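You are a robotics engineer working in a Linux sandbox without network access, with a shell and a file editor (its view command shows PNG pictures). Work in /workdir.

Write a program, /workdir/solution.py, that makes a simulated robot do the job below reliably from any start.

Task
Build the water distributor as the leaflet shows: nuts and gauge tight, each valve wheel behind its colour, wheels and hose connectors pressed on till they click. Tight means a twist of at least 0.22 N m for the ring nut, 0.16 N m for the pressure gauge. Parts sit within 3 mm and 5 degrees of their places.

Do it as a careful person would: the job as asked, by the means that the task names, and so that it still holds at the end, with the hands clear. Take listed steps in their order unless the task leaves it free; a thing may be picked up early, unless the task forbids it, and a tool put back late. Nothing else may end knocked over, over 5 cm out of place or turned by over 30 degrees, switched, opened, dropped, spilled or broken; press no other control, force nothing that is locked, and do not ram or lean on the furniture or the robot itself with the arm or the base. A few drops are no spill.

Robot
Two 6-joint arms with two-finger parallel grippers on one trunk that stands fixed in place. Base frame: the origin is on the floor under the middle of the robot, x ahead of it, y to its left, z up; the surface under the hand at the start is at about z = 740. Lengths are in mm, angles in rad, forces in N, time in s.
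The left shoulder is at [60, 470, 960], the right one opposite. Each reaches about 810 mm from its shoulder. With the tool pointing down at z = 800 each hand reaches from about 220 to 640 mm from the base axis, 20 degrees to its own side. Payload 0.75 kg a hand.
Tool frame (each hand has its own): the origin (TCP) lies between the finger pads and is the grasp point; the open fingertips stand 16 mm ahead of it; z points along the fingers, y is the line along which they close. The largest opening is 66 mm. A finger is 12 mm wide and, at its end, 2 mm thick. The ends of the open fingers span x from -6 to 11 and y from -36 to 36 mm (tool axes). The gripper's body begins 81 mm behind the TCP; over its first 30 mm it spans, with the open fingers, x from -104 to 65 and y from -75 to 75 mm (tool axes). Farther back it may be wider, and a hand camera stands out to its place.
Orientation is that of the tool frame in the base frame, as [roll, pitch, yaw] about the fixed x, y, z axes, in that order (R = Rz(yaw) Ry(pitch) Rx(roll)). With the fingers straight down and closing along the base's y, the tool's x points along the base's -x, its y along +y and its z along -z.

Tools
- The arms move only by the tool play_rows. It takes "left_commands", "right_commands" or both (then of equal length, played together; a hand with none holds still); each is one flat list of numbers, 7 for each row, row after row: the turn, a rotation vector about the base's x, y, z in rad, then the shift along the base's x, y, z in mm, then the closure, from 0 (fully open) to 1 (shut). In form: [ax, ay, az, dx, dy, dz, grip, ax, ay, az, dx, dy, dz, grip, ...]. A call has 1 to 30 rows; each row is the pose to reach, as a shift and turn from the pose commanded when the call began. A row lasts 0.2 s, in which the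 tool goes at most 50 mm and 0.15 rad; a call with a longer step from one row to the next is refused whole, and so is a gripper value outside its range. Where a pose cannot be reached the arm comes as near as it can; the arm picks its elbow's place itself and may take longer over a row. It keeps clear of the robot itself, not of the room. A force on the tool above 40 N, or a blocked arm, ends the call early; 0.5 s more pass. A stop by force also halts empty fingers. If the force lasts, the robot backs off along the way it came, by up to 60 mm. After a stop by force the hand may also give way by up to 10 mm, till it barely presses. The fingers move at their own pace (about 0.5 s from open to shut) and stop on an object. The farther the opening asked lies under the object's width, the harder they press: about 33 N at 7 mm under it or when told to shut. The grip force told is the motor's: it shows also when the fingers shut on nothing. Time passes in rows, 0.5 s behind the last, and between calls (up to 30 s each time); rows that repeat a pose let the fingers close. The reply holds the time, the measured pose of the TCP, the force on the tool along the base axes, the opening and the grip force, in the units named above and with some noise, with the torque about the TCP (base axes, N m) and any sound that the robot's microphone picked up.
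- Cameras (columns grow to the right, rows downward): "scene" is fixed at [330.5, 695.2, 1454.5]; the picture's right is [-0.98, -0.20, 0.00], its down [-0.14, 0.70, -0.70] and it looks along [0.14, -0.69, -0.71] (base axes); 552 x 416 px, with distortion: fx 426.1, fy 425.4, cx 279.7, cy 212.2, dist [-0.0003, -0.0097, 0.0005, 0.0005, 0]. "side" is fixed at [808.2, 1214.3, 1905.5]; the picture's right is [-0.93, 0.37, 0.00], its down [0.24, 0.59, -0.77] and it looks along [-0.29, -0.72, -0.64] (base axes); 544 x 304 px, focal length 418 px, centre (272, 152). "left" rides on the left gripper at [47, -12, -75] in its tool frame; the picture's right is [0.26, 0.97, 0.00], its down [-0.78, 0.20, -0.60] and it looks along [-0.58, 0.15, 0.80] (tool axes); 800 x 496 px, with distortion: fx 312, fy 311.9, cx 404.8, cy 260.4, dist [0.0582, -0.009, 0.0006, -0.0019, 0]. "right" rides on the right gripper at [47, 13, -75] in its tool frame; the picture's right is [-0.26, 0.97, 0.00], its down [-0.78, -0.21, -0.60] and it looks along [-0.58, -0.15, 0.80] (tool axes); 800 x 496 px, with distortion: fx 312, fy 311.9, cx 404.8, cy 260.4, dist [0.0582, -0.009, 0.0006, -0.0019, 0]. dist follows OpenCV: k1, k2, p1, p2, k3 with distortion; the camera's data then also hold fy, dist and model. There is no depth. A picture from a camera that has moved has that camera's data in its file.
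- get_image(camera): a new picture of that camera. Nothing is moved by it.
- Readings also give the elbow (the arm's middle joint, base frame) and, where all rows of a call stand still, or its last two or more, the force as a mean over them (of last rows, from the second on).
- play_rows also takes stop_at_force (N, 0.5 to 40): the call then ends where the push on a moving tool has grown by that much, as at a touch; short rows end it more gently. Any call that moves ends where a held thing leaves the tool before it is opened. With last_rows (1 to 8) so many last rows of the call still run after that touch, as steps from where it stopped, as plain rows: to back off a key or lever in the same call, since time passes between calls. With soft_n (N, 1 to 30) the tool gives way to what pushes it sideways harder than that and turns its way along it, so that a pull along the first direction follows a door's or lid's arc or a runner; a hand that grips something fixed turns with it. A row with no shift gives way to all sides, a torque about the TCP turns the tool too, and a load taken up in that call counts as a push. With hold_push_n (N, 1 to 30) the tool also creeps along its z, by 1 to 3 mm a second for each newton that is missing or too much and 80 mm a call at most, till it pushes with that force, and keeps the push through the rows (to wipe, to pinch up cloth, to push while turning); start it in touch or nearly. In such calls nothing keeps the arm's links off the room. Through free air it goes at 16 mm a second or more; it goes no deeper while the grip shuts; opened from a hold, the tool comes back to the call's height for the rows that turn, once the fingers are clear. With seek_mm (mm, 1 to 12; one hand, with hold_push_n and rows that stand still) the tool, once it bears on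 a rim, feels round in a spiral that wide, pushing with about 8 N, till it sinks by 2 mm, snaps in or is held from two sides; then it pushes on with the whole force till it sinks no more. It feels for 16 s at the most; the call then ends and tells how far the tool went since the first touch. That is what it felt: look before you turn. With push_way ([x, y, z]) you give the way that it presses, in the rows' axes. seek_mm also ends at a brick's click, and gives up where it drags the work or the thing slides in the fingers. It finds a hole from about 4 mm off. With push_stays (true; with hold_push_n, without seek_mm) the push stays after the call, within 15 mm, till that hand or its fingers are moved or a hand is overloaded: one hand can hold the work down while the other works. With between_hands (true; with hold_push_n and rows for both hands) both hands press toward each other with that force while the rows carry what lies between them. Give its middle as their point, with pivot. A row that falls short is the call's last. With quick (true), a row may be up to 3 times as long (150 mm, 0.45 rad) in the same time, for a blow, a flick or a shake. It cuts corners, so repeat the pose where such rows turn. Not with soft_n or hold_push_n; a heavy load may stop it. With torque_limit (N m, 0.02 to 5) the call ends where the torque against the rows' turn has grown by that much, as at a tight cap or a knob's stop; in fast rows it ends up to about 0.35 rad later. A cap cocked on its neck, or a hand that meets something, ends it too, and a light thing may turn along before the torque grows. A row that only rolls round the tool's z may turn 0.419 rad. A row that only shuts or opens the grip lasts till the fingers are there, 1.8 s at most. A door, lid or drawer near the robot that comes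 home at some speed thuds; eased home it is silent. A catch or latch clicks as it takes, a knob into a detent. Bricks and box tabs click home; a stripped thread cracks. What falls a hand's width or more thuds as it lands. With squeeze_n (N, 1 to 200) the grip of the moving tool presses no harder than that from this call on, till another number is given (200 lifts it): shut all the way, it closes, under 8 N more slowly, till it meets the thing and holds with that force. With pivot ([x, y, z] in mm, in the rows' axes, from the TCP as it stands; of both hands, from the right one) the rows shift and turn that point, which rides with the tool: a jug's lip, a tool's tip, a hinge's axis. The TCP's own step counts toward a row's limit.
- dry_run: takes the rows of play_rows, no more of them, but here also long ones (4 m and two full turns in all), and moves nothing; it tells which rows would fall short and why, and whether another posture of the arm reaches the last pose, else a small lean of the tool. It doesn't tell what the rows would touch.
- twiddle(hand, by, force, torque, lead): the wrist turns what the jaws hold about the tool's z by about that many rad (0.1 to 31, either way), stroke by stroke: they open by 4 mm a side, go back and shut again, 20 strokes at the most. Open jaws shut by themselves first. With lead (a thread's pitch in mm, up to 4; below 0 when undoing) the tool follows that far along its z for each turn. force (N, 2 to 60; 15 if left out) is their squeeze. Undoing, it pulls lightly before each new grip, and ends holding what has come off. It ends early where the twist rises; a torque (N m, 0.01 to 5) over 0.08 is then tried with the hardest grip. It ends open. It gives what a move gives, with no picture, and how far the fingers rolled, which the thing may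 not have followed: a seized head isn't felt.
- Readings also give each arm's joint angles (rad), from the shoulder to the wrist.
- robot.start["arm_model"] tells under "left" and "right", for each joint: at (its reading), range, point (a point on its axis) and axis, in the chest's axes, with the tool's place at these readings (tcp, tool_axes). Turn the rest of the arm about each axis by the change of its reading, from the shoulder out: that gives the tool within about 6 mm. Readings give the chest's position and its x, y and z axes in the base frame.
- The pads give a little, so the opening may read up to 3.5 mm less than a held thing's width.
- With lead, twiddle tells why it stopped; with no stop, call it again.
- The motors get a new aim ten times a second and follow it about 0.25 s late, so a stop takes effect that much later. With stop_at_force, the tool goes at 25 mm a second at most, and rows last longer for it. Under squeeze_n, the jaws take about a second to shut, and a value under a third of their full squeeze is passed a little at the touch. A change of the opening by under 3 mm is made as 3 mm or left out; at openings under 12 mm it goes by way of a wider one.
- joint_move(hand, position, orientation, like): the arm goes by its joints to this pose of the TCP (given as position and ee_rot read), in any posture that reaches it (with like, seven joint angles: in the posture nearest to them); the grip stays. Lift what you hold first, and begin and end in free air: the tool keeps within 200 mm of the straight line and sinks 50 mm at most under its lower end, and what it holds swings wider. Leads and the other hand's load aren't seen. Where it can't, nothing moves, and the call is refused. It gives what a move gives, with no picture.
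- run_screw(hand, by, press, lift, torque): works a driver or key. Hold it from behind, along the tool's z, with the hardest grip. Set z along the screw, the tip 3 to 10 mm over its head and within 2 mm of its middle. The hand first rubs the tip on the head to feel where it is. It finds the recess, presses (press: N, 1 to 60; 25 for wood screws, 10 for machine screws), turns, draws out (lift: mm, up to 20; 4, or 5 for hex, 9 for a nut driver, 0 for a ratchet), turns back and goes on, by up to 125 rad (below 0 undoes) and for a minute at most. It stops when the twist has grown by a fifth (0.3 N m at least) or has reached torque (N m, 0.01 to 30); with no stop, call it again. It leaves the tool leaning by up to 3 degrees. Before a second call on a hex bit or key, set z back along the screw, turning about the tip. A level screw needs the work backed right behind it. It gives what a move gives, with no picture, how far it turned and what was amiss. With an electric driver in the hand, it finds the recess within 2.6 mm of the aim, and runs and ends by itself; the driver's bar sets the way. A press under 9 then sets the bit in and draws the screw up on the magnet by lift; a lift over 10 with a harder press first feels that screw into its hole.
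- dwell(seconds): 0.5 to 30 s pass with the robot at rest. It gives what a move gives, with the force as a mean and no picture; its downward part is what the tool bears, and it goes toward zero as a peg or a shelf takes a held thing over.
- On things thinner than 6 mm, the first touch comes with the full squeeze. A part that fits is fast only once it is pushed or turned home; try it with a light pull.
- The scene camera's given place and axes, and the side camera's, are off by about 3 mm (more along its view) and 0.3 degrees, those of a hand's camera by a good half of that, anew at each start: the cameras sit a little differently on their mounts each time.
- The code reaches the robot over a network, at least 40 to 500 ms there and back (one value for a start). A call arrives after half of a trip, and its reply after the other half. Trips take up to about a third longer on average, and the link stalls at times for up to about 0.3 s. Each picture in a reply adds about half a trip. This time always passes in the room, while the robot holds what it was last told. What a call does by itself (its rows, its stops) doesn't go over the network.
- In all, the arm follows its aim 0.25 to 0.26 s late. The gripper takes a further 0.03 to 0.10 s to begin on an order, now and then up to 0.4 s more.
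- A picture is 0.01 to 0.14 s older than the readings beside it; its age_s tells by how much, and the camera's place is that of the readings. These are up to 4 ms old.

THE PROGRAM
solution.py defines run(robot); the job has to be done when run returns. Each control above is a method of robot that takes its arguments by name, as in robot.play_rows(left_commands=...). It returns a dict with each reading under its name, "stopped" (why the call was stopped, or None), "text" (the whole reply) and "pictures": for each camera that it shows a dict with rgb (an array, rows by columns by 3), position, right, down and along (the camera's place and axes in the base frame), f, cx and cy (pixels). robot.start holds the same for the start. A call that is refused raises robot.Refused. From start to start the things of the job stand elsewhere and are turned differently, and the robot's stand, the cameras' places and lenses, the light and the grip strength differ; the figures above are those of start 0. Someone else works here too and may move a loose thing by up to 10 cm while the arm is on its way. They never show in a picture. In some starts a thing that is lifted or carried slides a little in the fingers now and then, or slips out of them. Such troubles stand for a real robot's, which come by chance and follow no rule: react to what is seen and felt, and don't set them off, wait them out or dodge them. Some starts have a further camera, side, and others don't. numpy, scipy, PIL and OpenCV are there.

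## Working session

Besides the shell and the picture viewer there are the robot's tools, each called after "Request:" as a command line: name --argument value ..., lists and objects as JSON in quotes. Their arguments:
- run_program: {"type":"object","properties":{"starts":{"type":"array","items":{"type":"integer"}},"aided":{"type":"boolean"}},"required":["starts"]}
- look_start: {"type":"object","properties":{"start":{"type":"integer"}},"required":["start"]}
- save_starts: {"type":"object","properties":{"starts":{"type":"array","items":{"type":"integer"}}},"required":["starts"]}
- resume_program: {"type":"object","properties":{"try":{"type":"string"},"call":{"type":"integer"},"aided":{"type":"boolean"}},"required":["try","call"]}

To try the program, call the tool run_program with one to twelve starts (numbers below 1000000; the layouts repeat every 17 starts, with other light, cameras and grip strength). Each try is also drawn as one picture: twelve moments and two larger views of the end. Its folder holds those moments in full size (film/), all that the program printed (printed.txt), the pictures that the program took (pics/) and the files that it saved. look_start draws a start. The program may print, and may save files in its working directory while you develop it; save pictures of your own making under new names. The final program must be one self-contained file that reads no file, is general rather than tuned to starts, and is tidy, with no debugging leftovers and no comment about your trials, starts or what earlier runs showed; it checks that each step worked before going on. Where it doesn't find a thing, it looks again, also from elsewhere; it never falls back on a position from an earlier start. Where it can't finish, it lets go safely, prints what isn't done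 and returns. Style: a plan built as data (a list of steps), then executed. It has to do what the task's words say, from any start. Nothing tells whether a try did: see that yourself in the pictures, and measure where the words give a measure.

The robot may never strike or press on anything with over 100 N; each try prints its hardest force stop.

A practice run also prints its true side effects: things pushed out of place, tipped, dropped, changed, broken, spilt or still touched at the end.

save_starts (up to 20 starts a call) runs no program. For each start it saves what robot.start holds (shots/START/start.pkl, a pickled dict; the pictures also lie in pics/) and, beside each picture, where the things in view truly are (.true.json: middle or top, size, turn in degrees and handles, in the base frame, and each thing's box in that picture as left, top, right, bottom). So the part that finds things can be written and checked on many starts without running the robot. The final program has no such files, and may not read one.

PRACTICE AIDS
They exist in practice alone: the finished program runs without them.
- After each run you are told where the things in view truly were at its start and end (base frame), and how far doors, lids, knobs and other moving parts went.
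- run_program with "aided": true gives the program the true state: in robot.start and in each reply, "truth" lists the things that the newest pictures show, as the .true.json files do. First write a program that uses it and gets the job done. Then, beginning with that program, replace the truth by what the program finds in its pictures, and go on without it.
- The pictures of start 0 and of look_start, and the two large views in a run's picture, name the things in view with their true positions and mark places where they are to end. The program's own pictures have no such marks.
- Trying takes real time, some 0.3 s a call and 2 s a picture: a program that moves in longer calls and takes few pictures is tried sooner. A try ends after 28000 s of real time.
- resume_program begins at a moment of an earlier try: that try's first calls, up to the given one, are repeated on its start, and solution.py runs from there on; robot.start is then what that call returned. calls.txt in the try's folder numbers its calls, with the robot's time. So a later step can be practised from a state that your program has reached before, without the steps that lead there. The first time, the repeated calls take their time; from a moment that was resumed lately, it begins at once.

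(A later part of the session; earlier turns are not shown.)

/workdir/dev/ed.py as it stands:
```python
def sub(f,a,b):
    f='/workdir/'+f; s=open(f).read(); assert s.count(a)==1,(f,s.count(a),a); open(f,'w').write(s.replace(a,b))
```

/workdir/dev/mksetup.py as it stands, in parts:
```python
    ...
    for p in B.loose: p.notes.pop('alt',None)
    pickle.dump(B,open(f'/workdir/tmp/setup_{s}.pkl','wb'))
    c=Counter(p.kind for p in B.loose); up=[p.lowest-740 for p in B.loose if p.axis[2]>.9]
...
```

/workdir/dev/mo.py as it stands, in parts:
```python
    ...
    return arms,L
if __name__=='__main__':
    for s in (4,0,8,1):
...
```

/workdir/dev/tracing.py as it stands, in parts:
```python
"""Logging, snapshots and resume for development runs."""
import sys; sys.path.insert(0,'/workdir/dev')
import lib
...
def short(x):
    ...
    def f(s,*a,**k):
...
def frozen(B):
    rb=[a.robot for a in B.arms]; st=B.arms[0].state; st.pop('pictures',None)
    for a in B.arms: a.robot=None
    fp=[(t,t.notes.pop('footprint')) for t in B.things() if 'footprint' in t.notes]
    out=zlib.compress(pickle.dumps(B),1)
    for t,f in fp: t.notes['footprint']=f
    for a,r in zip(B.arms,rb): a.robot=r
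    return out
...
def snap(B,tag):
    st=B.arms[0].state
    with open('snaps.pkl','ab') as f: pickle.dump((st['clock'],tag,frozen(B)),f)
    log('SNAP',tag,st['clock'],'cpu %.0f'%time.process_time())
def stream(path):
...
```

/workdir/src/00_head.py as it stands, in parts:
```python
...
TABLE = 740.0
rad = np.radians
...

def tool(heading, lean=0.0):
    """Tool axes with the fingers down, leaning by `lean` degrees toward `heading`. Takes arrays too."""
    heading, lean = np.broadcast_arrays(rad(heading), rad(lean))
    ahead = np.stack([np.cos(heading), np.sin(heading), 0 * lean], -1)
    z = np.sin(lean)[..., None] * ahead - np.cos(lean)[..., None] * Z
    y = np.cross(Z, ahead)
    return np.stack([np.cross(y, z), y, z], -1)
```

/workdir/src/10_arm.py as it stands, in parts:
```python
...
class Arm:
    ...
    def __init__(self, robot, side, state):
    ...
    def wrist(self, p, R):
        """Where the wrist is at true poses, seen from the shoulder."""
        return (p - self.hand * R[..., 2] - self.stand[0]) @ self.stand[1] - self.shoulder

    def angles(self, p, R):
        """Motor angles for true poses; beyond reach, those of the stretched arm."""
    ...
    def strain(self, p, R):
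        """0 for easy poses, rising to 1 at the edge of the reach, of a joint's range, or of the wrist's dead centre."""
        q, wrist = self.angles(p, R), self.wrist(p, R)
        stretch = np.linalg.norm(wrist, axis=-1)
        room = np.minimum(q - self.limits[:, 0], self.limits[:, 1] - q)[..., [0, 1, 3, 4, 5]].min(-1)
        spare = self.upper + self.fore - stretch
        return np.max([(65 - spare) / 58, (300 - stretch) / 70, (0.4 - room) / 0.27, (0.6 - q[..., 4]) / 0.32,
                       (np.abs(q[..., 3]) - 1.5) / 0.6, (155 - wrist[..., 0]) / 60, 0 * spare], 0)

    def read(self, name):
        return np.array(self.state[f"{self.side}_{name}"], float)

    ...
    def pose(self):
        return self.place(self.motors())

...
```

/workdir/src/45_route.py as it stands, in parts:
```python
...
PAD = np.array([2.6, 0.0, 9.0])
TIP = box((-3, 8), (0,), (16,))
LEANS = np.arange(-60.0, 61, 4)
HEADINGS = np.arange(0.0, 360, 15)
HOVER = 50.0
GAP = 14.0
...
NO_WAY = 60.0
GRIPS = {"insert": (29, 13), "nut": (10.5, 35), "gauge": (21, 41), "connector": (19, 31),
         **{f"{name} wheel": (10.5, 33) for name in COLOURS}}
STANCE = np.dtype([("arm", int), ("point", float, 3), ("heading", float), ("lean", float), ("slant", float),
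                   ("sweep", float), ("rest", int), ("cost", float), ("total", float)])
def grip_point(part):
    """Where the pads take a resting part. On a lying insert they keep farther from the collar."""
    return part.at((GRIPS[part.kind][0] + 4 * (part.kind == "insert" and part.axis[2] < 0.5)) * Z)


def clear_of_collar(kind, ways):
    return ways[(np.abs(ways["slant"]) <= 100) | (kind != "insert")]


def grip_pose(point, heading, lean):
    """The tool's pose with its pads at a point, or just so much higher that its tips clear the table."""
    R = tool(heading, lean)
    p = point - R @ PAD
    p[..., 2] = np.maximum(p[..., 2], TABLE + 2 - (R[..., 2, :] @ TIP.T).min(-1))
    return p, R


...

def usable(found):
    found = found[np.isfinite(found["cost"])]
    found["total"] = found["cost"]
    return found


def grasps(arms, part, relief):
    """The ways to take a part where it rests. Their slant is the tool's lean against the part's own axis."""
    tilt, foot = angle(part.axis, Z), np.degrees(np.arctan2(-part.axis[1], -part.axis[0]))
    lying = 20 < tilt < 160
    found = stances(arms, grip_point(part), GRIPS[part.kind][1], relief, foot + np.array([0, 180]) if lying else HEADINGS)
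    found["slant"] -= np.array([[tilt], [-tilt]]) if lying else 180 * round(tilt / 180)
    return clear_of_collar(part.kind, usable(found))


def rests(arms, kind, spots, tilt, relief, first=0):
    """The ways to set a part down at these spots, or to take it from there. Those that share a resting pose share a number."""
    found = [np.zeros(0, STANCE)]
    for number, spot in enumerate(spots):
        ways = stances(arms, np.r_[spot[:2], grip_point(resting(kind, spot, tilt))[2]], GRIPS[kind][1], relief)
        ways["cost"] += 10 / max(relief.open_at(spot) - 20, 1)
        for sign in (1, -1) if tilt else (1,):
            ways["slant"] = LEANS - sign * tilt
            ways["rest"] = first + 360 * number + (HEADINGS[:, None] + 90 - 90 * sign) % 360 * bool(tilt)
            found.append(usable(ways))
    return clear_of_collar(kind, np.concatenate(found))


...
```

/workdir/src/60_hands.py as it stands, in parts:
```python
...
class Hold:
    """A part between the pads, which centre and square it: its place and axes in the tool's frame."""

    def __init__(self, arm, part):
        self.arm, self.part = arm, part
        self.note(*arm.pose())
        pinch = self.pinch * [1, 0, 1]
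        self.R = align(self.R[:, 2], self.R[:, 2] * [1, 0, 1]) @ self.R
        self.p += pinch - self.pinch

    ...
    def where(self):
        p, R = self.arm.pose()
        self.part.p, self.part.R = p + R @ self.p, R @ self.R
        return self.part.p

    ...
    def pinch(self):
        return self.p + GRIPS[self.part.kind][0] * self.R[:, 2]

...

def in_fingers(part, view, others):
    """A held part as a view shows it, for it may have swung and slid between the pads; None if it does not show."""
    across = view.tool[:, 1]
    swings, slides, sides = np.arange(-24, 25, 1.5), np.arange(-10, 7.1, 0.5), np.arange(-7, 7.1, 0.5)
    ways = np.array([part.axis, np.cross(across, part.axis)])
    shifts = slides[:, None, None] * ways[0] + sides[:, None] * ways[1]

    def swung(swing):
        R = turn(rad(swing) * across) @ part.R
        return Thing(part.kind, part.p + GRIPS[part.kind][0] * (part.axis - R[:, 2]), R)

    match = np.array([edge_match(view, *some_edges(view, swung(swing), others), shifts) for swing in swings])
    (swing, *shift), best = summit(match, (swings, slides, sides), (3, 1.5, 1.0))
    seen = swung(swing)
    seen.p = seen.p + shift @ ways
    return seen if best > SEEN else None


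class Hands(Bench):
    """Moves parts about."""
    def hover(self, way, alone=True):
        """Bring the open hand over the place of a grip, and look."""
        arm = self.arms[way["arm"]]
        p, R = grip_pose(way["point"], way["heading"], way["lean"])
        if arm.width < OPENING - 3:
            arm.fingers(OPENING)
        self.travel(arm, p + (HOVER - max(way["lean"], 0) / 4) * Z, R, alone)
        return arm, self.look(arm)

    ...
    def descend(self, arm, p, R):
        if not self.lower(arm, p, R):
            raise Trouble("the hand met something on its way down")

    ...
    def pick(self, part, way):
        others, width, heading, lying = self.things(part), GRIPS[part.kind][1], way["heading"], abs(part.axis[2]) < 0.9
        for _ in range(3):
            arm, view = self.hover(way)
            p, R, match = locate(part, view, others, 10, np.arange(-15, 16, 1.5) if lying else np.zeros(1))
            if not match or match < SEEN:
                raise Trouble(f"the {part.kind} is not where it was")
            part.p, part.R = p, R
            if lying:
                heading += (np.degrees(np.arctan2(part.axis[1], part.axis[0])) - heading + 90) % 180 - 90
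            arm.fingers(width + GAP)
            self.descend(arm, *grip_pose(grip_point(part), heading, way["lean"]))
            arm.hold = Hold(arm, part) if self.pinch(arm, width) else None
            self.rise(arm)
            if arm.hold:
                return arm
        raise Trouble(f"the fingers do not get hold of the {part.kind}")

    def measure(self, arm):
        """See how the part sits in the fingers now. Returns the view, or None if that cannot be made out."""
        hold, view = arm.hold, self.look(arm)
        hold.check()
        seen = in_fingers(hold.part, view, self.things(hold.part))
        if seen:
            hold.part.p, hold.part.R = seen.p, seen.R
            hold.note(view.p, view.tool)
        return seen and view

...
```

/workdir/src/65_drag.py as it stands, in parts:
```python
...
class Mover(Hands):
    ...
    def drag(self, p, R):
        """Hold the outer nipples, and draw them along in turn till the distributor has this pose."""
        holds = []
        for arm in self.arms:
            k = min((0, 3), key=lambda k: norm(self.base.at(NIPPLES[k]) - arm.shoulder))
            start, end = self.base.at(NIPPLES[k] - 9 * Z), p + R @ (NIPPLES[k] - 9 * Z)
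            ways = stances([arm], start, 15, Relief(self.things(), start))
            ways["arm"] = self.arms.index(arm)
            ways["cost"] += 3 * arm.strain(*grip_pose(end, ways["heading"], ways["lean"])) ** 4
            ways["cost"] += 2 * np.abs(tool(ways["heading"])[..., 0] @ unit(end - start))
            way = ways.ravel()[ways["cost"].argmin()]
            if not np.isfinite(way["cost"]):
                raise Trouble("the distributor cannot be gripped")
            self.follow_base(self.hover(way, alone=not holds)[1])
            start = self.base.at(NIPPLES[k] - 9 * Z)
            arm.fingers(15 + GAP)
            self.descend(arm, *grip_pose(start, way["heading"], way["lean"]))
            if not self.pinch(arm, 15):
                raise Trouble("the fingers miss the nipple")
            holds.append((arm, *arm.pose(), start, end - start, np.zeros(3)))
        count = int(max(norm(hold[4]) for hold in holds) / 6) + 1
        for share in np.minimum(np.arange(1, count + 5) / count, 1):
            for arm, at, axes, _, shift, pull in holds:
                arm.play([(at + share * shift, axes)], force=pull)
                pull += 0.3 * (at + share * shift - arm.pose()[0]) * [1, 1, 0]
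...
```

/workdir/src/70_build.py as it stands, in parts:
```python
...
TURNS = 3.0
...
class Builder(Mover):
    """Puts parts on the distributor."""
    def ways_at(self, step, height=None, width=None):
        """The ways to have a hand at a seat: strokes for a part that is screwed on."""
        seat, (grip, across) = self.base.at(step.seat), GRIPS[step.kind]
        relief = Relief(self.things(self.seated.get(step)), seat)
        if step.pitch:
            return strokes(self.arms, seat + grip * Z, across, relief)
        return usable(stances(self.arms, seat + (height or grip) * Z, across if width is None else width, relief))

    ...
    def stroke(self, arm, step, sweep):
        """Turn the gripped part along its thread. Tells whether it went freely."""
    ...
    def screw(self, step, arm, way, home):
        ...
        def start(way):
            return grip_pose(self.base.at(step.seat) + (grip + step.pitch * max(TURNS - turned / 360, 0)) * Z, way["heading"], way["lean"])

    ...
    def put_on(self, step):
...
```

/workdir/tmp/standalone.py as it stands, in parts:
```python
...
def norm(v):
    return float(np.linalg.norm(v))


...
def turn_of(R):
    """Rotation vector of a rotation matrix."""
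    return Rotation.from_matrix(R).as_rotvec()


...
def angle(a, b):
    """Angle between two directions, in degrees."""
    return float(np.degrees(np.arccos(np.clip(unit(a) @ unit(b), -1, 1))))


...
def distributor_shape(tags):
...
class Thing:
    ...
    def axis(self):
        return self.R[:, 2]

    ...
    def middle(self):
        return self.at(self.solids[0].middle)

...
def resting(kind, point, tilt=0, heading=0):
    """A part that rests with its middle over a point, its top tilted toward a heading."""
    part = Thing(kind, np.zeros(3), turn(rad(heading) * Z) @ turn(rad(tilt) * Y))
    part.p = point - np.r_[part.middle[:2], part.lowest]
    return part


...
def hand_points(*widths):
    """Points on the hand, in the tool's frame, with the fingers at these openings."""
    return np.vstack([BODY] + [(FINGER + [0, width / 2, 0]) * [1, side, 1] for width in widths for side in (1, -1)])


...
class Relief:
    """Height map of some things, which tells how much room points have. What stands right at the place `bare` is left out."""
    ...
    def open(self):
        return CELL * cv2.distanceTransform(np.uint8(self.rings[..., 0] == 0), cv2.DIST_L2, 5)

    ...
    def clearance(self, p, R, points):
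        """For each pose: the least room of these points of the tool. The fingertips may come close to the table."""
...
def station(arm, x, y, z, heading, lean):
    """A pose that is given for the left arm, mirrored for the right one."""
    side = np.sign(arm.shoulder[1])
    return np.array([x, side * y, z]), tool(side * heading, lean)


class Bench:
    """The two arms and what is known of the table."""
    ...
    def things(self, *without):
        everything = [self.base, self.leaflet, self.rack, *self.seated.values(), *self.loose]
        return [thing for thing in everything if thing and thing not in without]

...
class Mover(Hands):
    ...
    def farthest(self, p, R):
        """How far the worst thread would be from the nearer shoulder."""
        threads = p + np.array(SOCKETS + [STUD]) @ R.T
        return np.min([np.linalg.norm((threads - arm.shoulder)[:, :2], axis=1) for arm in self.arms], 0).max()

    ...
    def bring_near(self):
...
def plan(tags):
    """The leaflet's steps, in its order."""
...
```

View /workdir/runs/044_start6/film.png

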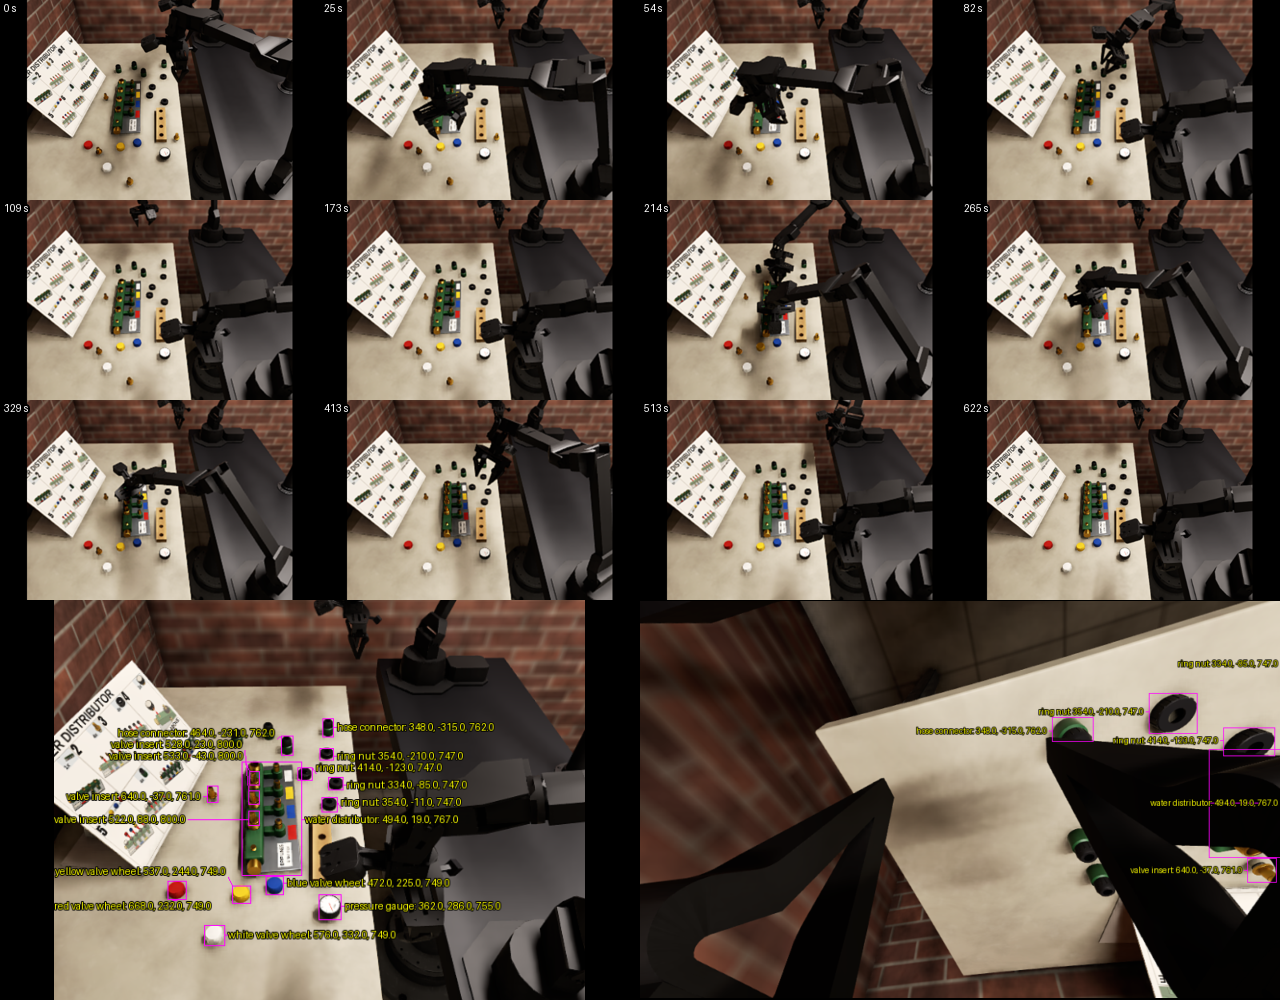

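```bash
cd /workdir && cat > dev/sim.py <<'EOF'
"""Ideal-kinematics run of the planner on the saved set-ups. sim.py [layouts] [-v] [-jSEED: someone moves parts]"""
import sys; sys.path.insert(0,'/workdir/dev')
import tracing,lib
from tracing import *
VERB='-v' in sys.argv
S={}
Arm.motors=lambda a:a.q
def play(a,poses,**k):
    for p,R in poses:
        a.q=a.angles(p,R); S['rows']+=1
        e=norm(a.pose()[0]-p); lim=np.minimum(a.q-a.limits[:,0],a.limits[:,1]-a.q).min()
        if e>.5 or lim<0.02 or a.q[4]<.15: S['bad'].append(('reach',S['step'],round(e),round(float(lim),2),round(float(a.q[4]),2)))
    S['calls']+=1
    return dict(stopped=None)
Arm.play=play; Arm.read=lambda a,n:np.zeros(3)
Arm.width=property(lambda a:a.w)
def fingers(a,w,**k): a.w=w; S['calls']+=1
Arm.fingers=fingers
def pinch(B,a,w): a.w=w; return True
Hands.pinch=pinch
class V: pass
def look(B,a): S['pics']+=1; v=V(); v.p,v.tool=a.pose(); return v
Bench.look=look; Bench.follow_base=lambda *a:None; lib.locate=lambda t,*a:(t.p,t.R,1); lib.in_fingers=lambda t,*a:t
lib.some_edges=lambda *a:(0,0); lib.edge_match=lambda *a:np.ones(1)
def push(B,a,p,R): a.play([(p,R)]); a.clicked=True; return 0
Builder.push=push
def tighten(B,a,st,sweep):
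    B.stroke(a,st,sweep); return True
Builder.tighten=tighten
def note(cls,n,f):
    old=getattr(cls,n)
    def g(B,*a,**k):
        r=old(B,*a,**k); S['tr'].append(f(B,a,r)); return r
    setattr(cls,n,g)
note(Hands,'pick',lambda B,a,r:'%s%s(l%d s%d c%.1f)'%('LR'[a[1]['arm']],np.round(a[1]['point'][:2]).astype(int),a[1]['lean'],a[1]['slant'],a[1]['cost']))
note(Hands,'carry',lambda B,a,r:'=l%d c%.1f'%(r['lean'],r['cost']) if r['rest']<0 else '>(l%d c%.1f)'%(r['lean'],r['cost']))
note(Mover,'drag',lambda B,a,r:'DRAG %s %.0f far %.0f'%(np.round(a[0]-S['p0'])[:2],np.degrees(turn_of(a[1]@S['R0'].T)[2]),B.farthest(*a)))
def load(s):
    B=pickle.load(open(f'/workdir/tmp/setup_{s}.pkl','rb')); B.__class__=Builder; S.update(B=B,rows=0,calls=0,pics=0,bad=[],p0=B.base.p,R0=B.base.R,tr=[],step='')
    for t in B.loose: t.solids=SHAPES[t.kind]; t.notes.pop('footprint',None)
    B.base.solids=distributor_shape([COLOURS[n] for n in B.base.notes['tags']]); B.base.notes.pop('footprint',None)
    for t in B.loose:
        tilt=min(TILTS[t.kind],key=lambda x:abs(x-angle(t.axis,Z))); r=resting(t.kind,np.r_[t.middle[:2],TABLE],tilt,np.degrees(np.arctan2(t.axis[1],t.axis[0]))); t.p,t.R=r.p,r.R
    for a in B.arms: a.trim=np.zeros(6); a.q=a.angles(*station(a,*PARK)); a.w=66; a.parked=True; a.hold=None; a.mishaps=[]; a.clicked=False
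    return B
def simulate(B,tag,before=None):
    hops=0; t=time.process_time(); fails=0
    for st in plan(B.base.notes['tags']):
        S['tr']=[]; S['step']=st.name
        if before: before(B,st)
        try: B.put_on(st)
        except Trouble as e:
            S['tr'].append('!!'+str(e)); print(tag,st.name,*S['tr'],[short(p) for p in B.loose if p.kind==st.kind]); fails+=1
            for a in B.arms: a.hold=None; a.q=a.angles(*station(a,*PARK))
        hops+=sum(x[0]=='>' for x in S['tr']); 
        if VERB: print('  ',st.name,*S['tr'])
    print(tag,'fails',fails,'hops',hops,'calls',S['calls'],'cpu %.0f'%(time.process_time()-t),len(S['bad']),S['bad'][:2],flush=True)
if __name__=='__main__':
    for s in [int(x) for x in sys.argv[1:] if x[0]!='-'] or range(17): simulate(load(s),s)
EOF
(python3 dev/sim.py 0 1 2 3 4 5 6 7 8 > tmp/s1.txt 2>&1 &  python3 dev/sim.py 9 10 11 12 13 14 15 16 > tmp/s2.txt 2>&1; wait); cat tmp/s1.txt tmp/s2.txt | cut -c1-260
```

```text
0 fails 0 hops 4 calls 480 cpu 14 0 []
1 fails 0 hops 3 calls 586 cpu 11 0 []
2 fails 0 hops 3 calls 501 cpu 12 0 []
3 fails 0 hops 0 calls 427 cpu 7 0 []
4 fails 0 hops 4 calls 584 cpu 11 0 []
5 fails 0 hops 0 calls 429 cpu 7 0 []
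6 insert 4 !!no grip takes the insert to its seat ['insert[642.1 -40.4 740. ] t0']
6 fails 1 hops 2 calls 523 cpu 12 0 []
7 fails 0 hops 3 calls 516 cpu 11 0 []
8 fails 0 hops 6 calls 600 cpu 16 0 []
9 fails 0 hops 2 calls 475 cpu 10 0 []
10 fails 0 hops 4 calls 555 cpu 12 0 []
11 fails 0 hops 3 calls 546 cpu 11 0 []
12 insert 4 !!no grip takes the insert to its seat ['insert[642.3  33.3 740. ] t0']
12 fails 1 hops 3 calls 464 cpu 13 0 []
13 fails 0 hops 0 calls 493 cpu 7 0 []
14 fails 0 hops 2 calls 456 cpu 10 0 []
15 insert 1 !!a part that is in the way cannot be moved ['insert[444.6   3.9 755.8] t104', 'insert[331.4  67.7 740. ] t0', 'insert[ 298.5 -107.   740. ] t0', 'insert[340.4 137.4 740. ] t0']
15 insert 2 !!a part that is in the way cannot be moved ['insert[444.6   3.9 755.8] t104', 'insert[331.4  67.7 740. ] t0', 'insert[ 298.5 -107.   740. ] t0', 'insert[340.4 137.4 740. ] t0']
15 insert 3 !!a part that is in the way cannot be moved ['insert[444.6   3.9 755.8] t104', 'insert[331.4  67.7 740. ] t0', 'insert[ 298.5 -107.   740. ] t0', 'insert[340.4 137.4 740. ] t0']
15 insert 4 !!a part that is in the way cannot be moved ['insert[444.6   3.9 755.8] t104', 'insert[331.4  67.7 740. ] t0', 'insert[ 298.5 -107.   740. ] t0', 'insert[340.4 137.4 740. ] t0']
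15 ring nut 1 !!a part that is in the way cannot be moved ['nut[ 320.9 -220.9  740. ] t0', 'nut[335.3 -35.5 740. ] t0', 'nut[ 423.9 -113.2  740. ] t0', 'nut[437.2 -44.8 740. ] t0']
15 ring nut 2 !!a part that is in the way cannot be moved ['nut[ 320.9 -220.9  740. ] t0', 'nut[335.3 -35.5 740. ] t0', 'nut[ 423.9 -113.2  740. ] t0', 'nut[437.2 -44.8 740. ] t0']
15 ring nut 3 !!a part that is in the way cannot be moved ['nut[ 320.9 -220.9  740. ] t0', 'nut[335.3 -35.5 740. ] t0', 'nut[ 423.9 -113.2  740. ] t0', 'nut[437.2 -44.8 740. ] t0']
15 ring nut 4 !!a part that is in the way cannot be moved ['nut[ 320.9 -220.9  740. ] t0', 'nut[335.3 -35.5 740. ] t0', 'nut[ 423.9 -113.2  740. ] t0', 'nut[437.2 -44.8 740. ] t0']
15 pressure gauge !!a part that is in the way cannot be moved ['gauge[344.6 258.2 740. ] t0']
15 fails 9 hops 2 calls 126 cpu 22 0 []
16 fails 0 hops 6 calls 587 cpu 17 0 []
```

```bash
cd /workdir && cat > dev/g1.py <<'EOF'
import sys; sys.path.insert(0,'/workdir/dev')
from sim import *
for s,xy in ((6,(642,-40)),(12,(642,33))):
    B=load(s); part=min(B.loose,key=lambda t:norm(t.p[:2]-xy)); print(s,short(part),short(B.base),short(B.leaflet))
    for name,T in (('all',B.things(part)),('noleaf',B.things(part,B.leaflet)),('nobase',B.things(part,B.base)),('none',[])):
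        w=grasps(B.arms,part,Relief(T)); w=w[np.argsort(w['cost'])]
        print(' ',name,len(w),*[short(x) for x in w[:3]], 'leans',np.unique(np.abs(w['lean'])))
    B.bring_near(); w=grasps(B.arms,part,Relief(B.things(part))); w=w[np.argsort(w['cost'])]; print('  after drag',len(w),*[short(x) for x in w[:3]])
    for st in plan(B.base.notes['tags'])[:4]:
        e=B.ways_at(st); print('   ends',[(k,np.unique(np.abs(e['lean'][e['arm']==k]))[[0,-1]]) for k in (0,1) if (e['arm']==k).any()])
B=load(15); part=min(B.loose,key=lambda t:norm(t.p[:2]-[444,4])); lib.clear_of_collar=lambda k,w:w
w=grasps(B.arms,part,Relief(B.things(part))); print(*[short(x) for x in w],sep='\n')
EOF
python3 dev/g1.py
```

```text
6 insert[642.1 -40.4 740. ] t0 distributor[534.   -0.6 740. ] t0 leaflet[710.4 -18.2 745.2] t60
  all 0 leans []
  noleaf 0 leans []
  nobase 0 leans []
  none 0 leans []
  after drag 0
   ends [(0, array([ 8., 60.])), (1, array([48., 52.]))]
   ends [(0, array([20., 60.])), (1, array([28., 60.]))]
   ends [(0, array([40., 60.])), (1, array([16., 60.]))]
   ends [(1, array([ 8., 60.]))]
12 insert[642.3  33.3 740. ] t0 distributor[478.  -83.4 740. ] t0 leaflet[ 689.8 -107.3  742. ] t60
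  all 0 leans []
  noleaf 0 leans []
  nobase 0 leans []
  none 0 leans []
  after drag 0
   ends [(0, array([24., 60.])), (1, array([16., 60.]))]
   ends [(0, array([40., 60.])), (1, array([ 4., 60.]))]
   ends [(1, array([ 0., 60.]))]
   ends [(1, array([ 0., 60.]))]
<L [472. -13. 748.] h147 l-24 s-128 sw0 r-1 c1.8/1.8>
<L [472. -13. 748.] h147 l-20 s-124 sw0 r-1 c2.1/2.1>
<L [472. -13. 748.] h327 l20 s124 sw0 r-1 c3.4/3.4>
<L [472. -13. 748.] h327 l24 s128 sw0 r-1 c3.2/3.2>
<L [472. -13. 748.] h327 l28 s132 sw0 r-1 c2.3/2.3>
<L [472. -13. 748.] h327 l32 s136 sw0 r-1 c2.6/2.6>
<L [472. -13. 748.] h327 l36 s140 sw0 r-1 c3.0/3.0>
<L [472. -13. 748.] h327 l40 s144 sw0 r-1 c3.8/3.8>
```

```bash
cd /workdir && cat > dev/g1.py <<'EOF'
import sys; sys.path.insert(0,'/workdir/dev')
from sim import *
B=load(6); a=B.arms[1]; print(a.shoulder,a.upper,a.fore,a.hand,a.limits,np.degrees(a.offsets),a.stand)
part=min(B.loose,key=lambda t:norm(t.p[:2]-(642,-40))); print(part.R,grip_point(part))
for l in (36,40,44,48,52,56,60):
    p,R=grip_pose(grip_point(part),30.,float(l)); print(l,a.strain(p,R),a.strain(p+50*Z,R),np.degrees(a.angles(p,R)),norm(a.wrist(p,R)),Relief([]).clearance(p[None],R[None],hand_points(13,27)))
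EOF
python3 dev/g1.py
```

```text
[  60. -470.  960.] 305.9088099417864 299.93809361266534 199.7511952404791 [[-3.05  3.05]
 [-1.82  1.22]
 [ 0.03  3.11]
 [-3.05  3.05]
 [-1.83  2.2 ]
 [-3.05  3.05]] [ 0.85  0.5   0.13 -3.73 -0.77 -0.84] (array([ 5.37, -3.14, -0.01]), array([[ 1.  ,  0.  , -0.01],
       [ 0.  ,  1.  ,  0.  ],
       [ 0.01, -0.  ,  1.  ]]))
[[-1.   -0.01  0.  ]
 [ 0.01 -1.    0.  ]
 [ 0.    0.    1.  ]] [642.1  -40.39 769.  ]
36 1.9648785950738283 1.6779140378619433 [36.71 77.48 17.45 -1.67 49.77 10.79] 604.9183032712891 [16.]
40 1.4944530847338824 1.1650928292909206 [36.87 70.2  33.95 -4.14 36.7  13.44] 593.8428538877129 [16.]
44 1.2937828333250712 0.9448733819741699 [37.02 67.1  42.24 -7.66 27.73 17.01] 583.6130436053608 [16.]
48 1.1735641668906187 0.8071401758059101 [ 37.17  65.24  48.23 -13.68  19.98  23.05] 574.3251562079168 [16.]
52 1.1536117079987 0.9490784064337494 [ 37.31  64.15  52.86 -26.02  13.23  35.41] 566.0718440065319 [16.]
56 1.418801861929435 1.2778751337997873 [ 37.45  63.64  56.49 -56.98   8.36  66.37] 558.9399626176349 [16.]
60 1.4130798345909772 1.447020403589605 [  37.58   63.61   59.32 -109.63    8.47  119.02] 553.0082478598383 [15.46]
```

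```bash
cd /workdir && python3 - <<'EOF'
import sys; sys.path.insert(0,'dev')
from ed import sub
sub('src/00_head.py','''def tool(heading, lean=0.0):
    """Tool axes with the fingers down, leaning by `lean` degrees toward `heading`. Takes arrays too."""
    heading, lean = np.broadcast_arrays(rad(heading), rad(lean))
    ahead = np.stack([np.cos(heading), np.sin(heading), 0 * lean], -1)
    z = np.sin(lean)[..., None] * ahead - np.cos(lean)[..., None] * Z
    y = np.cross(Z, ahead)
''','''def tool(heading, lean, cant=0.0):
    """Tool axes with the fingers down, leaning by `lean` degrees toward `heading` and by `cant` to its side. Takes arrays too."""
    heading, lean, cant = (rad(a)[..., None] for a in np.broadcast_arrays(heading, lean, cant))
    ahead = np.cos(heading) * X + np.sin(heading) * Y
    y = np.cos(cant) * np.cross(Z, ahead) + np.sin(cant) * Z
    z = np.sin(lean) * ahead + np.cos(lean) * np.cross(y, ahead)
''')
sub('src/10_arm.py','''        room = np.minimum(q - self.limits[:, 0], self.limits[:, 1] - q)[..., [0, 1, 3, 4, 5]].min(-1)
        spare = self.upper + self.fore - stretch
        return np.max([(65 - spare) / 58, (300 - stretch) / 70, (0.4 - room) / 0.27, (0.6 - q[..., 4]) / 0.32,
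                       (np.abs(q[..., 3]) - 1.5) / 0.6, (155 - wrist[..., 0]) / 60, 0 * spare], 0)''','''        room = np.minimum(q - self.limits[:, 0], self.limits[:, 1] - q)
        spare = self.upper + self.fore - stretch
        return np.max([(65 - spare) / 58, (300 - stretch) / 70, (0.4 - room[..., [0, 3, 4, 5]].min(-1)) / 0.27, (0.2 - room[..., 1]) / 0.19,
                       (0.6 - q[..., 4]) / 0.36, (np.abs(q[..., 3]) - 1.5) / 0.6, (155 - wrist[..., 0]) / 60, 0 * spare], 0)''')
s=open('src/45_route.py').read()
a=s.index('STANCE = '); b=s.index('def usable')
s=s[:a]+'''STANCE = np.dtype([("arm", int), ("point", float, 3), ("width", float), ("heading", float), ("lean", float), ("cant", float), ("slant", float),
                   ("sweep", float), ("rest", int), ("cost", float), ("total", float)])


def grip_height(kind, slant):
    """Where along its axis the pads take a part. Slanting fingers keep clear of an insert's collar, on its one side or the other."""
    slant = np.abs(slant) * (kind == "insert")
    return np.select([slant > 100, slant > 62], [4, 33], GRIPS[kind][0])


def grip_pose(way, point=None):
    """The tool's pose with its pads at the way's point or another, or just so much higher that its open tips clear the table."""
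    R = tool(way["heading"], way["lean"], way["cant"])
    p = (way["point"] if point is None else point) - R @ PAD
    tips = (R[..., 2, :] @ TIP.T).min(-1) - np.abs(R[..., 2, 1]) * (way["width"] + GAP) / 2
    p[..., 2] = np.maximum(p[..., 2], TABLE + 2 - tips)
    return p, R


def stances(arms, point, width, relief, headings=HEADINGS, cant=0):
    """For each arm, heading and lean: what it costs to have the fingers around a point. Poses of mishaps cost more."""
    found = np.zeros((len(arms), len(headings), len(LEANS)), STANCE)
    for name, value in dict(point=point, width=width, heading=headings[:, None], lean=LEANS, cant=cant, slant=LEANS, rest=-1, cost=np.inf).items():
        found[name] = value
    p, R = grip_pose(found[0])
    raised = (p + R @ PAD - point)[..., 2]
    for k, arm in enumerate(arms):
        strain = np.maximum(arm.strain(p, R), arm.strain(p + HOVER * Z, R))
        ok = (strain < 0.93) & (raised < 4)
        room = relief.clearance(p[ok], R[ok], hand_points(width, width + GAP))
        found["arm"][k] = k
        found["cost"][k][ok] = np.where(room > 3, 2 * strain[ok] ** 2 + (7 / np.maximum(room, 3)) ** 2, np.inf)
        for place, axes in arm.mishaps:
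            found["cost"][k] += (norm((place - point)[:2]) < 25) * (1 + 2 * np.exp(-4 * ((R - axes) ** 2).sum((-1, -2))))
    found["cost"] += (LEANS / 55) ** 2 + (cant / 16) ** 2
    return found


'''+s[b:]
a=s.index('    lying = 20 < tilt'); b=s.index('def rests')
s=s[:a]+'''    if not 20 < tilt < 160:
        found = stances(arms, part.at(GRIPS[part.kind][0] * Z), GRIPS[part.kind][1], relief)
        found["slant"] -= 180 * round(tilt / 180)
        return usable(found)
    ways = []
    for height, cant in itertools.product(np.unique(grip_height(part.kind, LEANS + tilt)), (0, -11, 11, -22, 22)):
        found = stances(arms, part.at(height * Z), GRIPS[part.kind][1], relief, foot + np.array([0, 180]), cant)
        found["slant"] -= [[tilt], [-tilt]]
        ways.append(usable(found[grip_height(part.kind, found["slant"]) == height]))
    return np.concatenate(ways)


'''+s[b:]
open('src/45_route.py','w').write(s)
sub('src/45_route.py','grip_point(resting(kind, spot, tilt))[2]','resting(kind, spot, tilt).at(GRIPS[kind][0] * Z)[2]')
sub('src/45_route.py','clear_of_collar(kind, np.concatenate(found))','np.concatenate(found)')
f='src/60_hands.py'
sub(f,'''    def __init__(self, arm, part):
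        self.arm, self.part = arm, part''','''    def __init__(self, arm, part, height):
        self.arm, self.part, self.height = arm, part, height''')
sub(f,'self.p + GRIPS[self.part.kind][0] * self.R[:, 2]','self.p + self.height * self.R[:, 2]')
sub(f,'def in_fingers(part, view, others):','def in_fingers(part, height, view, others):')
sub(f,'part.p + GRIPS[part.kind][0] * (part.axis','part.p + height * (part.axis')
sub(f,'in_fingers(hold.part, view,','in_fingers(hold.part, hold.height, view,')
sub(f,'grip_pose(way["point"], way["heading"], way["lean"])','grip_pose(way)')
sub(f,'''        others, width, heading, lying = self.things(part), GRIPS[part.kind][1], way["heading"], abs(part.axis[2]) < 0.9
''','''        others, height, lying = self.things(part), grip_height(part.kind, way["slant"]), abs(part.axis[2]) < 0.9
''')
sub(f,'''                heading += (np.degrees(np.arctan2(part.axis[1], part.axis[0])) - heading + 90) % 180 - 90
            arm.fingers(width + GAP)
            self.descend(arm, *grip_pose(grip_point(part), heading, way["lean"]))
            arm.hold = Hold(arm, part) if self.pinch(arm, width) else None''','''                way["heading"] += (np.degrees(np.arctan2(part.axis[1], part.axis[0])) - way["heading"] + 90) % 180 - 90
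            arm.fingers(way["width"] + GAP)
            self.descend(arm, *grip_pose(way, part.at(height * Z)))
            arm.hold = Hold(arm, part, height) if self.pinch(arm, way["width"]) else None''')
sub('src/65_drag.py','grip_pose(end, ways["heading"], ways["lean"])','grip_pose(ways, end)')
sub('src/65_drag.py','grip_pose(start, way["heading"], way["lean"])','grip_pose(way, start)')
sub('src/70_build.py','grip_pose(self.base.at(step.seat) + (grip + step.pitch * max(TURNS - turned / 360, 0)) * Z, way["heading"], way["lean"])','grip_pose(way, self.base.at(step.seat) + (grip + step.pitch * max(TURNS - turned / 360, 0)) * Z)')
sub('src/45_route.py','"insert": (29, 13)','"insert": (29, 13.5)')
EOF
(python3 dev/sim.py 0 1 2 3 4 5 6 7 8 -v > tmp/s1.txt 2>&1 &  python3 dev/sim.py 9 10 11 12 13 14 15 16 -v > tmp/s2.txt 2>&1; wait); cat tmp/s1.txt tmp/s2.txt | grep -e '^[0-9]' -e '>' -e Error -e File -e 'c[5-9]\.' -e 'c[1-9][0-9]' | cut -c1-260
```

```text
   insert 4 R[251  64](l-12 s92 c0.3) >(l-12 c0.5) R[ 449 -300](l48 s-56 c1.0) =l-56 c1.2
   white wheel L[461 160](l-8 s-8 c0.2) >(l-8 c0.5) R[274 -52](l0 s0 c0.2) =l0 c0.2
   hose connector 4 R[ 534 -310](l0 s-94 c0.2) >(l0 c0.3) R[ 286 -108](l48 s-46 c1.0) =l-44 c0.9
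0 fails 0 hops 3 calls 468 cpu 15 0 []
  File "/workdir/dev/sim.py", line 59, in <module>
  File "/workdir/dev/sim.py", line 51, in simulate
  File "/workdir/src/70_build.py", line 201, in put_on
  File "/workdir/src/65_drag.py", line 86, in bring_near
  File "/workdir/dev/sim.py", line 33, in g
  File "/workdir/src/65_drag.py", line 48, in drag
TypeError: tool() missing 1 required positional argument: 'lean'
   ring nut 3 L[343 -55](l28 s28 c0.5) =l28 c5.0
   hose connector 1 R[ 476 -145](l4 s4 c0.2) >(l4 c0.3) L[314  12](l0 s0 c0.2) =l0 c0.2
9 fails 0 hops 1 calls 457 cpu 9 0 []
  File "/workdir/dev/sim.py", line 59, in <module>
  File "/workdir/dev/sim.py", line 51, in simulate
  File "/workdir/src/70_build.py", line 201, in put_on
  File "/workdir/src/65_drag.py", line 86, in bring_near
  File "/workdir/dev/sim.py", line 33, in g
  File "/workdir/src/65_drag.py", line 48, in drag
TypeError: tool() missing 1 required positional argument: 'lean'
```

```bash
cd /workdir && sed -i 's/def tool(heading, lean, cant=0.0)/def tool(heading, lean=0.0, cant=0.0)/' src/00_head.py
(python3 dev/sim.py 0 1 2 3 4 5 6 7 8 -v > tmp/s1.txt 2>&1 &  python3 dev/sim.py 9 10 11 12 13 14 15 16 -v > tmp/s2.txt 2>&1; wait); cat tmp/s1.txt tmp/s2.txt | grep -e '^[0-9]' -e '>.*>' -e Error -e File -e 'c[6-9]\.' -e 'c[1-9][0-9]' | cut -c1-200
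```

```text
0 fails 0 hops 3 calls 468 cpu 14 0 []
   ring nut 2 L[432 -86](l28 s28 c2.2) =l28 c6.0
1 fails 0 hops 2 calls 546 cpu 11 0 []
2 fails 0 hops 1 calls 473 cpu 10 0 []
3 fails 0 hops 0 calls 431 cpu 8 0 []
   insert 1 L[492  50](l16 s16 c0.3) >(l16 c0.5) R[480 -56](l12 s12 c0.3) >(l12 c0.5) DRAG [-90.  16.] -6 far 650 L[373  -5](l12 s12 c0.2) =l12 c0.3
4 fails 0 hops 3 calls 556 cpu 12 0 []
5 fails 0 hops 0 calls 429 cpu 8 0 []
6 insert 4 !!no grip takes the insert to its seat ['insert[642.1 -40.4 740. ] t0']
6 fails 1 hops 2 calls 511 cpu 13 0 []
7 fails 0 hops 1 calls 484 cpu 9 0 []
   insert 1 R[463 -92](l-4 s-4 c0.2) >(l-4 c0.6) R[ 442 -153](l0 s-94 c0.2) >(l0 c0.7) DRAG [-72.   8.] 0 far 648 L[316 198](l-28 s-28 c0.5) =l-28 c0.6
8 fails 0 hops 4 calls 564 cpu 13 0 []
9 fails 0 hops 1 calls 457 cpu 9 0 []
10 fails 0 hops 2 calls 525 cpu 10 0 []
   ring nut 2 L[314 -66](l28 s28 c0.5) =l28 c6.0
   ring nut 3 R[ 309 -183](l28 s28 c0.5) =l28 c6.4
11 fails 0 hops 2 calls 515 cpu 10 0 []
12 fails 0 hops 4 calls 491 cpu 14 0 []
   ring nut 3 L[ 356 -115](l28 s28 c0.7) =l28 c6.6
13 fails 0 hops 0 calls 469 cpu 8 0 []
14 fails 0 hops 2 calls 456 cpu 11 0 []
   ring nut 2 R[ 321 -221](l28 s28 c0.5) =l28 c6.4
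15 fails 0 hops 4 calls 573 cpu 15 0 []
   insert 1 R[435 -77](l0 s0 c0.2) >(l0 c0.5) R[ 435 -147](l0 s0 c0.2) >(l0 c0.6) DRAG [-42.   0.] 0 far 649 L[ 319 -111](l32 s32 c0.5) =l32 c0.5
16 fails 0 hops 4 calls 557 cpu 15 0 []
```

```bash
cd /workdir && cat > dev/g1.py <<'EOF'
import sys; sys.path.insert(0,'/workdir/dev')
from sim import *
for s,xy in ((6,(642,-40)),(12,(642,33))):
    B=load(s); part=min(B.loose,key=lambda t:norm(t.p[:2]-xy)); print(s,short(part),short(B.base),short(B.leaflet))
    def show(name,T):
        w=grasps(B.arms,part,Relief(T)); w=w[np.argsort(w['cost'])]
        print(' ',name,len(w),*['%s h%d l%d c%.1f'%('LR'[x['arm']],x['heading'],x['lean'],x['cost']) for x in w[:8]],sep='; ')
    for name,T in (('all',B.things(part)),('noleaf',B.things(part,B.leaflet)),('nobase',B.things(part,B.base)),('none',[])): show(name,T)
    B.bring_near(); show('drag',B.things(part))
    for st in plan(B.base.notes['tags'])[:3]: B.put_on(st); show(st.name,B.things(part))
EOF
python3 dev/g1.py; grep -h -B16 '^12 fails' tmp/s2.txt | head -4;  grep -h -B17 '^15 fails' tmp/s2.txt | head -4
```

```text
6 insert[642.1 -40.4 740. ] t0 distributor[534.   -0.6 740. ] t0 leaflet[710.4 -18.2 745.2] t60
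 ; all; 0
 ; noleaf; 0
 ; nobase; 12; R h45 l48 c1.8; R h30 l48 c1.9; R h30 l44 c2.1; R h45 l44 c2.2; R h225 l-44 c2.2; R h210 l-44 c2.3; R h15 l56 c2.4; R h15 l52 c2.5
 ; none; 12; R h45 l48 c1.8; R h30 l48 c1.9; R h30 l44 c2.1; R h45 l44 c2.2; R h225 l-44 c2.2; R h210 l-44 c2.3; R h15 l56 c2.4; R h15 l52 c2.5
 ; drag; 0
 ; insert 1; 0
 ; insert 2; 0
 ; insert 3; 0
12 insert[642.3  33.3 740. ] t0 distributor[478.  -83.4 740. ] t0 leaflet[ 689.8 -107.3  742. ] t60
 ; all; 4; L h315 l48 c2.2; L h135 l-44 c2.6; L h315 l52 c2.9; L h330 l44 c3.8
 ; noleaf; 4; L h315 l48 c2.2; L h135 l-44 c2.6; L h315 l52 c2.9; L h330 l44 c3.8
 ; nobase; 8; L h330 l48 c2.0; L h315 l48 c2.1; L h150 l-44 c2.5; L h330 l44 c2.6; L h135 l-44 c2.6; L h315 l52 c2.8; L h345 l56 c2.9; L h345 l60 c3.0
 ; none; 8; L h330 l48 c2.0; L h315 l48 c2.1; L h150 l-44 c2.5; L h330 l44 c2.6; L h135 l-44 c2.6; L h315 l52 c2.8; L h345 l56 c2.9; L h345 l60 c3.0
 ; drag; 4; L h315 l48 c2.2; L h135 l-44 c2.6; L h315 l52 c2.9; L h330 l44 c3.8
 ; insert 1; 4; L h315 l48 c2.2; L h135 l-44 c2.6; L h315 l52 c2.9; L h330 l44 c3.8
 ; insert 2; 4; L h315 l48 c2.2; L h135 l-44 c2.6; L h315 l52 c2.9; L h330 l44 c3.8
 ; insert 3; 4; L h315 l48 c2.2; L h135 l-44 c2.6; L h315 l52 c2.9; L h330 l44 c3.8
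   insert 2 R[304 136](l32 s32 c0.6) =l32 c0.5
   insert 3 R[ 629 -114](l36 s36 c0.8) =l36 c0.6
   insert 4 L[642  33](l48 s48 c2.2) >(l48 c1.4) R[310 -16](l0 s0 c0.2) =l0 c0.2
   ring nut 1 R[ 349 -191](l28 s28 c0.5) =l28 c5.0
   insert 1 L[448   2](l-16 s-120 c0.5) >(l-16 c0.5) DRAG [-30. -16.] 3 far 664 L[331  68](l36 s36 c0.6) =l36 c0.7
   insert 2 R[ 299 -107](l-36 s-36 c0.6) =l-36 c0.7
   insert 3 R[340 137](l32 s32 c0.8) =l32 c0.5
   insert 4 L[462 300](l-4 s100 c0.2) >(l-4 c0.4) R[317  44](l48 s-56 c1.3) =l-56 c1.2
```

```bash
cd /workdir && cat > dev/moves.py <<'EOF'
"""moves.py RUN.. : what changed between stock-takings, and the match values."""
import sys,re; sys.path.insert(0,'/workdir/dev')
from tracing import *
for run in sys.argv[1:]:
    L=open(f'/workdir/runs/{run}/out.txt').read().split('\n'); prev=None
    for i,l in enumerate(L):
        if l.startswith('! put_on'):
            j=max(k for k in range(i) if '> pick' in L[k]); print(run,i,l,'|',re.sub(' +',' ',L[j]),[re.sub(' +',' ',x) for x in L[j:i] if 'summit' in x][-1:])
        if l.startswith('  stock'):
            T=[(k.strip(),np.array(p.split(),float),t) for k,p,t in re.findall(r'([a-z ]+)\[([^\]]+)\] t(\d+)',l[10:])]
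            if prev:
                print('   new:',[(k,p.round().tolist(),t) for k,p,t in T if p[2]<765 and min(norm(p-q) for _,q,_ in prev)>6])
            prev=T
    M={}
    for l in L:
        m=re.search(r'summit (\w+) .* m([\d.]+) bg([\d.]+)',l)
        if m: M.setdefault(m[1],[]).append(float(m[2]))
    print(run,{k:sorted(v)[:5] for k,v in M.items()})
EOF
python3 dev/moves.py 043_start8 044_start1 044_start4 044_start6 | cut -c1-330
```

```text
043_start8 296 ! put_on the insert is not where it was |  > pick insert[332. 304.5 740.1] t0 <L [332. 305. 769.] h0 l0 s0 sw0 r-1 c0.2/0.2> [' summit pick [ 0. 3.5 -2. ] m0.02 bg0.01']
   new: [('distributor', [499.0, -32.0, 740.0], '0'), ('insert', [417.0, 236.0, 756.0], '104'), ('nut', [528.0, -261.0, 740.0], '0'), ('connector', [410.0, -134.0, 757.0], '94')]
043_start8 {'pick': [0.02, 0.42, 0.43, 0.43, 0.47], 'measure': [0.43, 0.45, 0.49, 0.49, 0.5], 'follow_base': [0.45, 0.45, 0.46, 0.49, 0.5]}
044_start1 1256 ! put_on the white wheel is not where it was |  > pick white wheel[503.4 325.2 757. ] t180 <L [503. 325. 747.] h45 l52 s-128 sw0 r-1 c1.2/1.2> [' summit pick [ 0. -2. -3.] m0.18 bg0.07']
   new: [('distributor', [512.0, 21.0, 740.0], '0'), ('white wheel', [673.0, 614.0, 758.0], '180'), ('white wheel', [503.0, 325.0, 740.0], '0')]
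044_start1 {'pick': [0.18, 0.35, 0.39, 0.44, 0.46], 'measure': [0.34, 0.35, 0.37, 0.4, 0.4], 'follow_base': [0.34, 0.35, 0.37, 0.38, 0.38]}
044_start4 208 ! put_on the insert is not where it was |  > pick insert[398.5 375.8 740. ] t0 <L [398. 376. 769.] h60 l12 s12 sw0 r-1 c0.2/0.2> [' summit pick [ 0. -0.4 8.5] m0.05 bg0.02']
   new: [('distributor', [513.0, 101.0, 740.0], '0'), ('rack', [424.0, 234.0, 742.0], '0'), ('connector', [511.0, -212.0, 740.0], '0'), ('nut', [571.0, 424.0, 740.0], '0'), ('insert', [354.0, 292.0, 757.0], '105')]
044_start4 639 ! put_on the nut is not where it was |  > pick nut[422.5 97.3 740. ] t0 <L [423. 97. 750.] h15 l24 s24 sw0 r-1 c0.5/0.5> [' summit pick [0. 0.5 0.5] m0.23 bg0.11']
   new: [('rack', [434.0, 232.0, 733.0], '0')]
044_start4 {'pick': [0.05, 0.23, 0.34, 0.38, 0.42], 'measure': [0.3, 0.34, 0.35, 0.35, 0.35], 'follow_base': [0.32, 0.35, 0.38, 0.38, 0.38]}
044_start6 295 ! put_on no grip takes the insert to its seat |  > pick insert[619.1 266.3 740. ] t0 <L [619. 266. 769.] h15 l40 s40 sw0 r-1 c0.7/0.7> [' summit follow_base [ 0. -0.2 0.3] m0.49 bg0.14']
   new: [('distributor', [496.0, 15.0, 740.0], '0'), ('nut', [335.0, -88.0, 740.0], '0')]
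044_start6 370 ! put_on no grip takes the insert to its seat |  > pick insert[619.1 266.3 740. ] t0 <L [619. 266. 769.] h15 l40 s40 sw0 r-1 c0.7/0.7> [' summit follow_base [ 0. -0.2 0.3] m0.49 bg0.14']
   new: []
044_start6 432 ! put_on no grip takes the insert to its seat |  > pick insert[619.1 266.3 740. ] t0 <L [619. 266. 769.] h15 l40 s40 sw0 r-1 c0.7/0.7> [' summit follow_base [ 0. -0.2 0.3] m0.49 bg0.14']
044_start6 {'pick': [0.48, 0.51, 0.56, 0.6], 'measure': [0.46, 0.56, 0.58, 0.6], 'follow_base': [0.49, 0.5, 0.51, 0.53, 0.55]}
```

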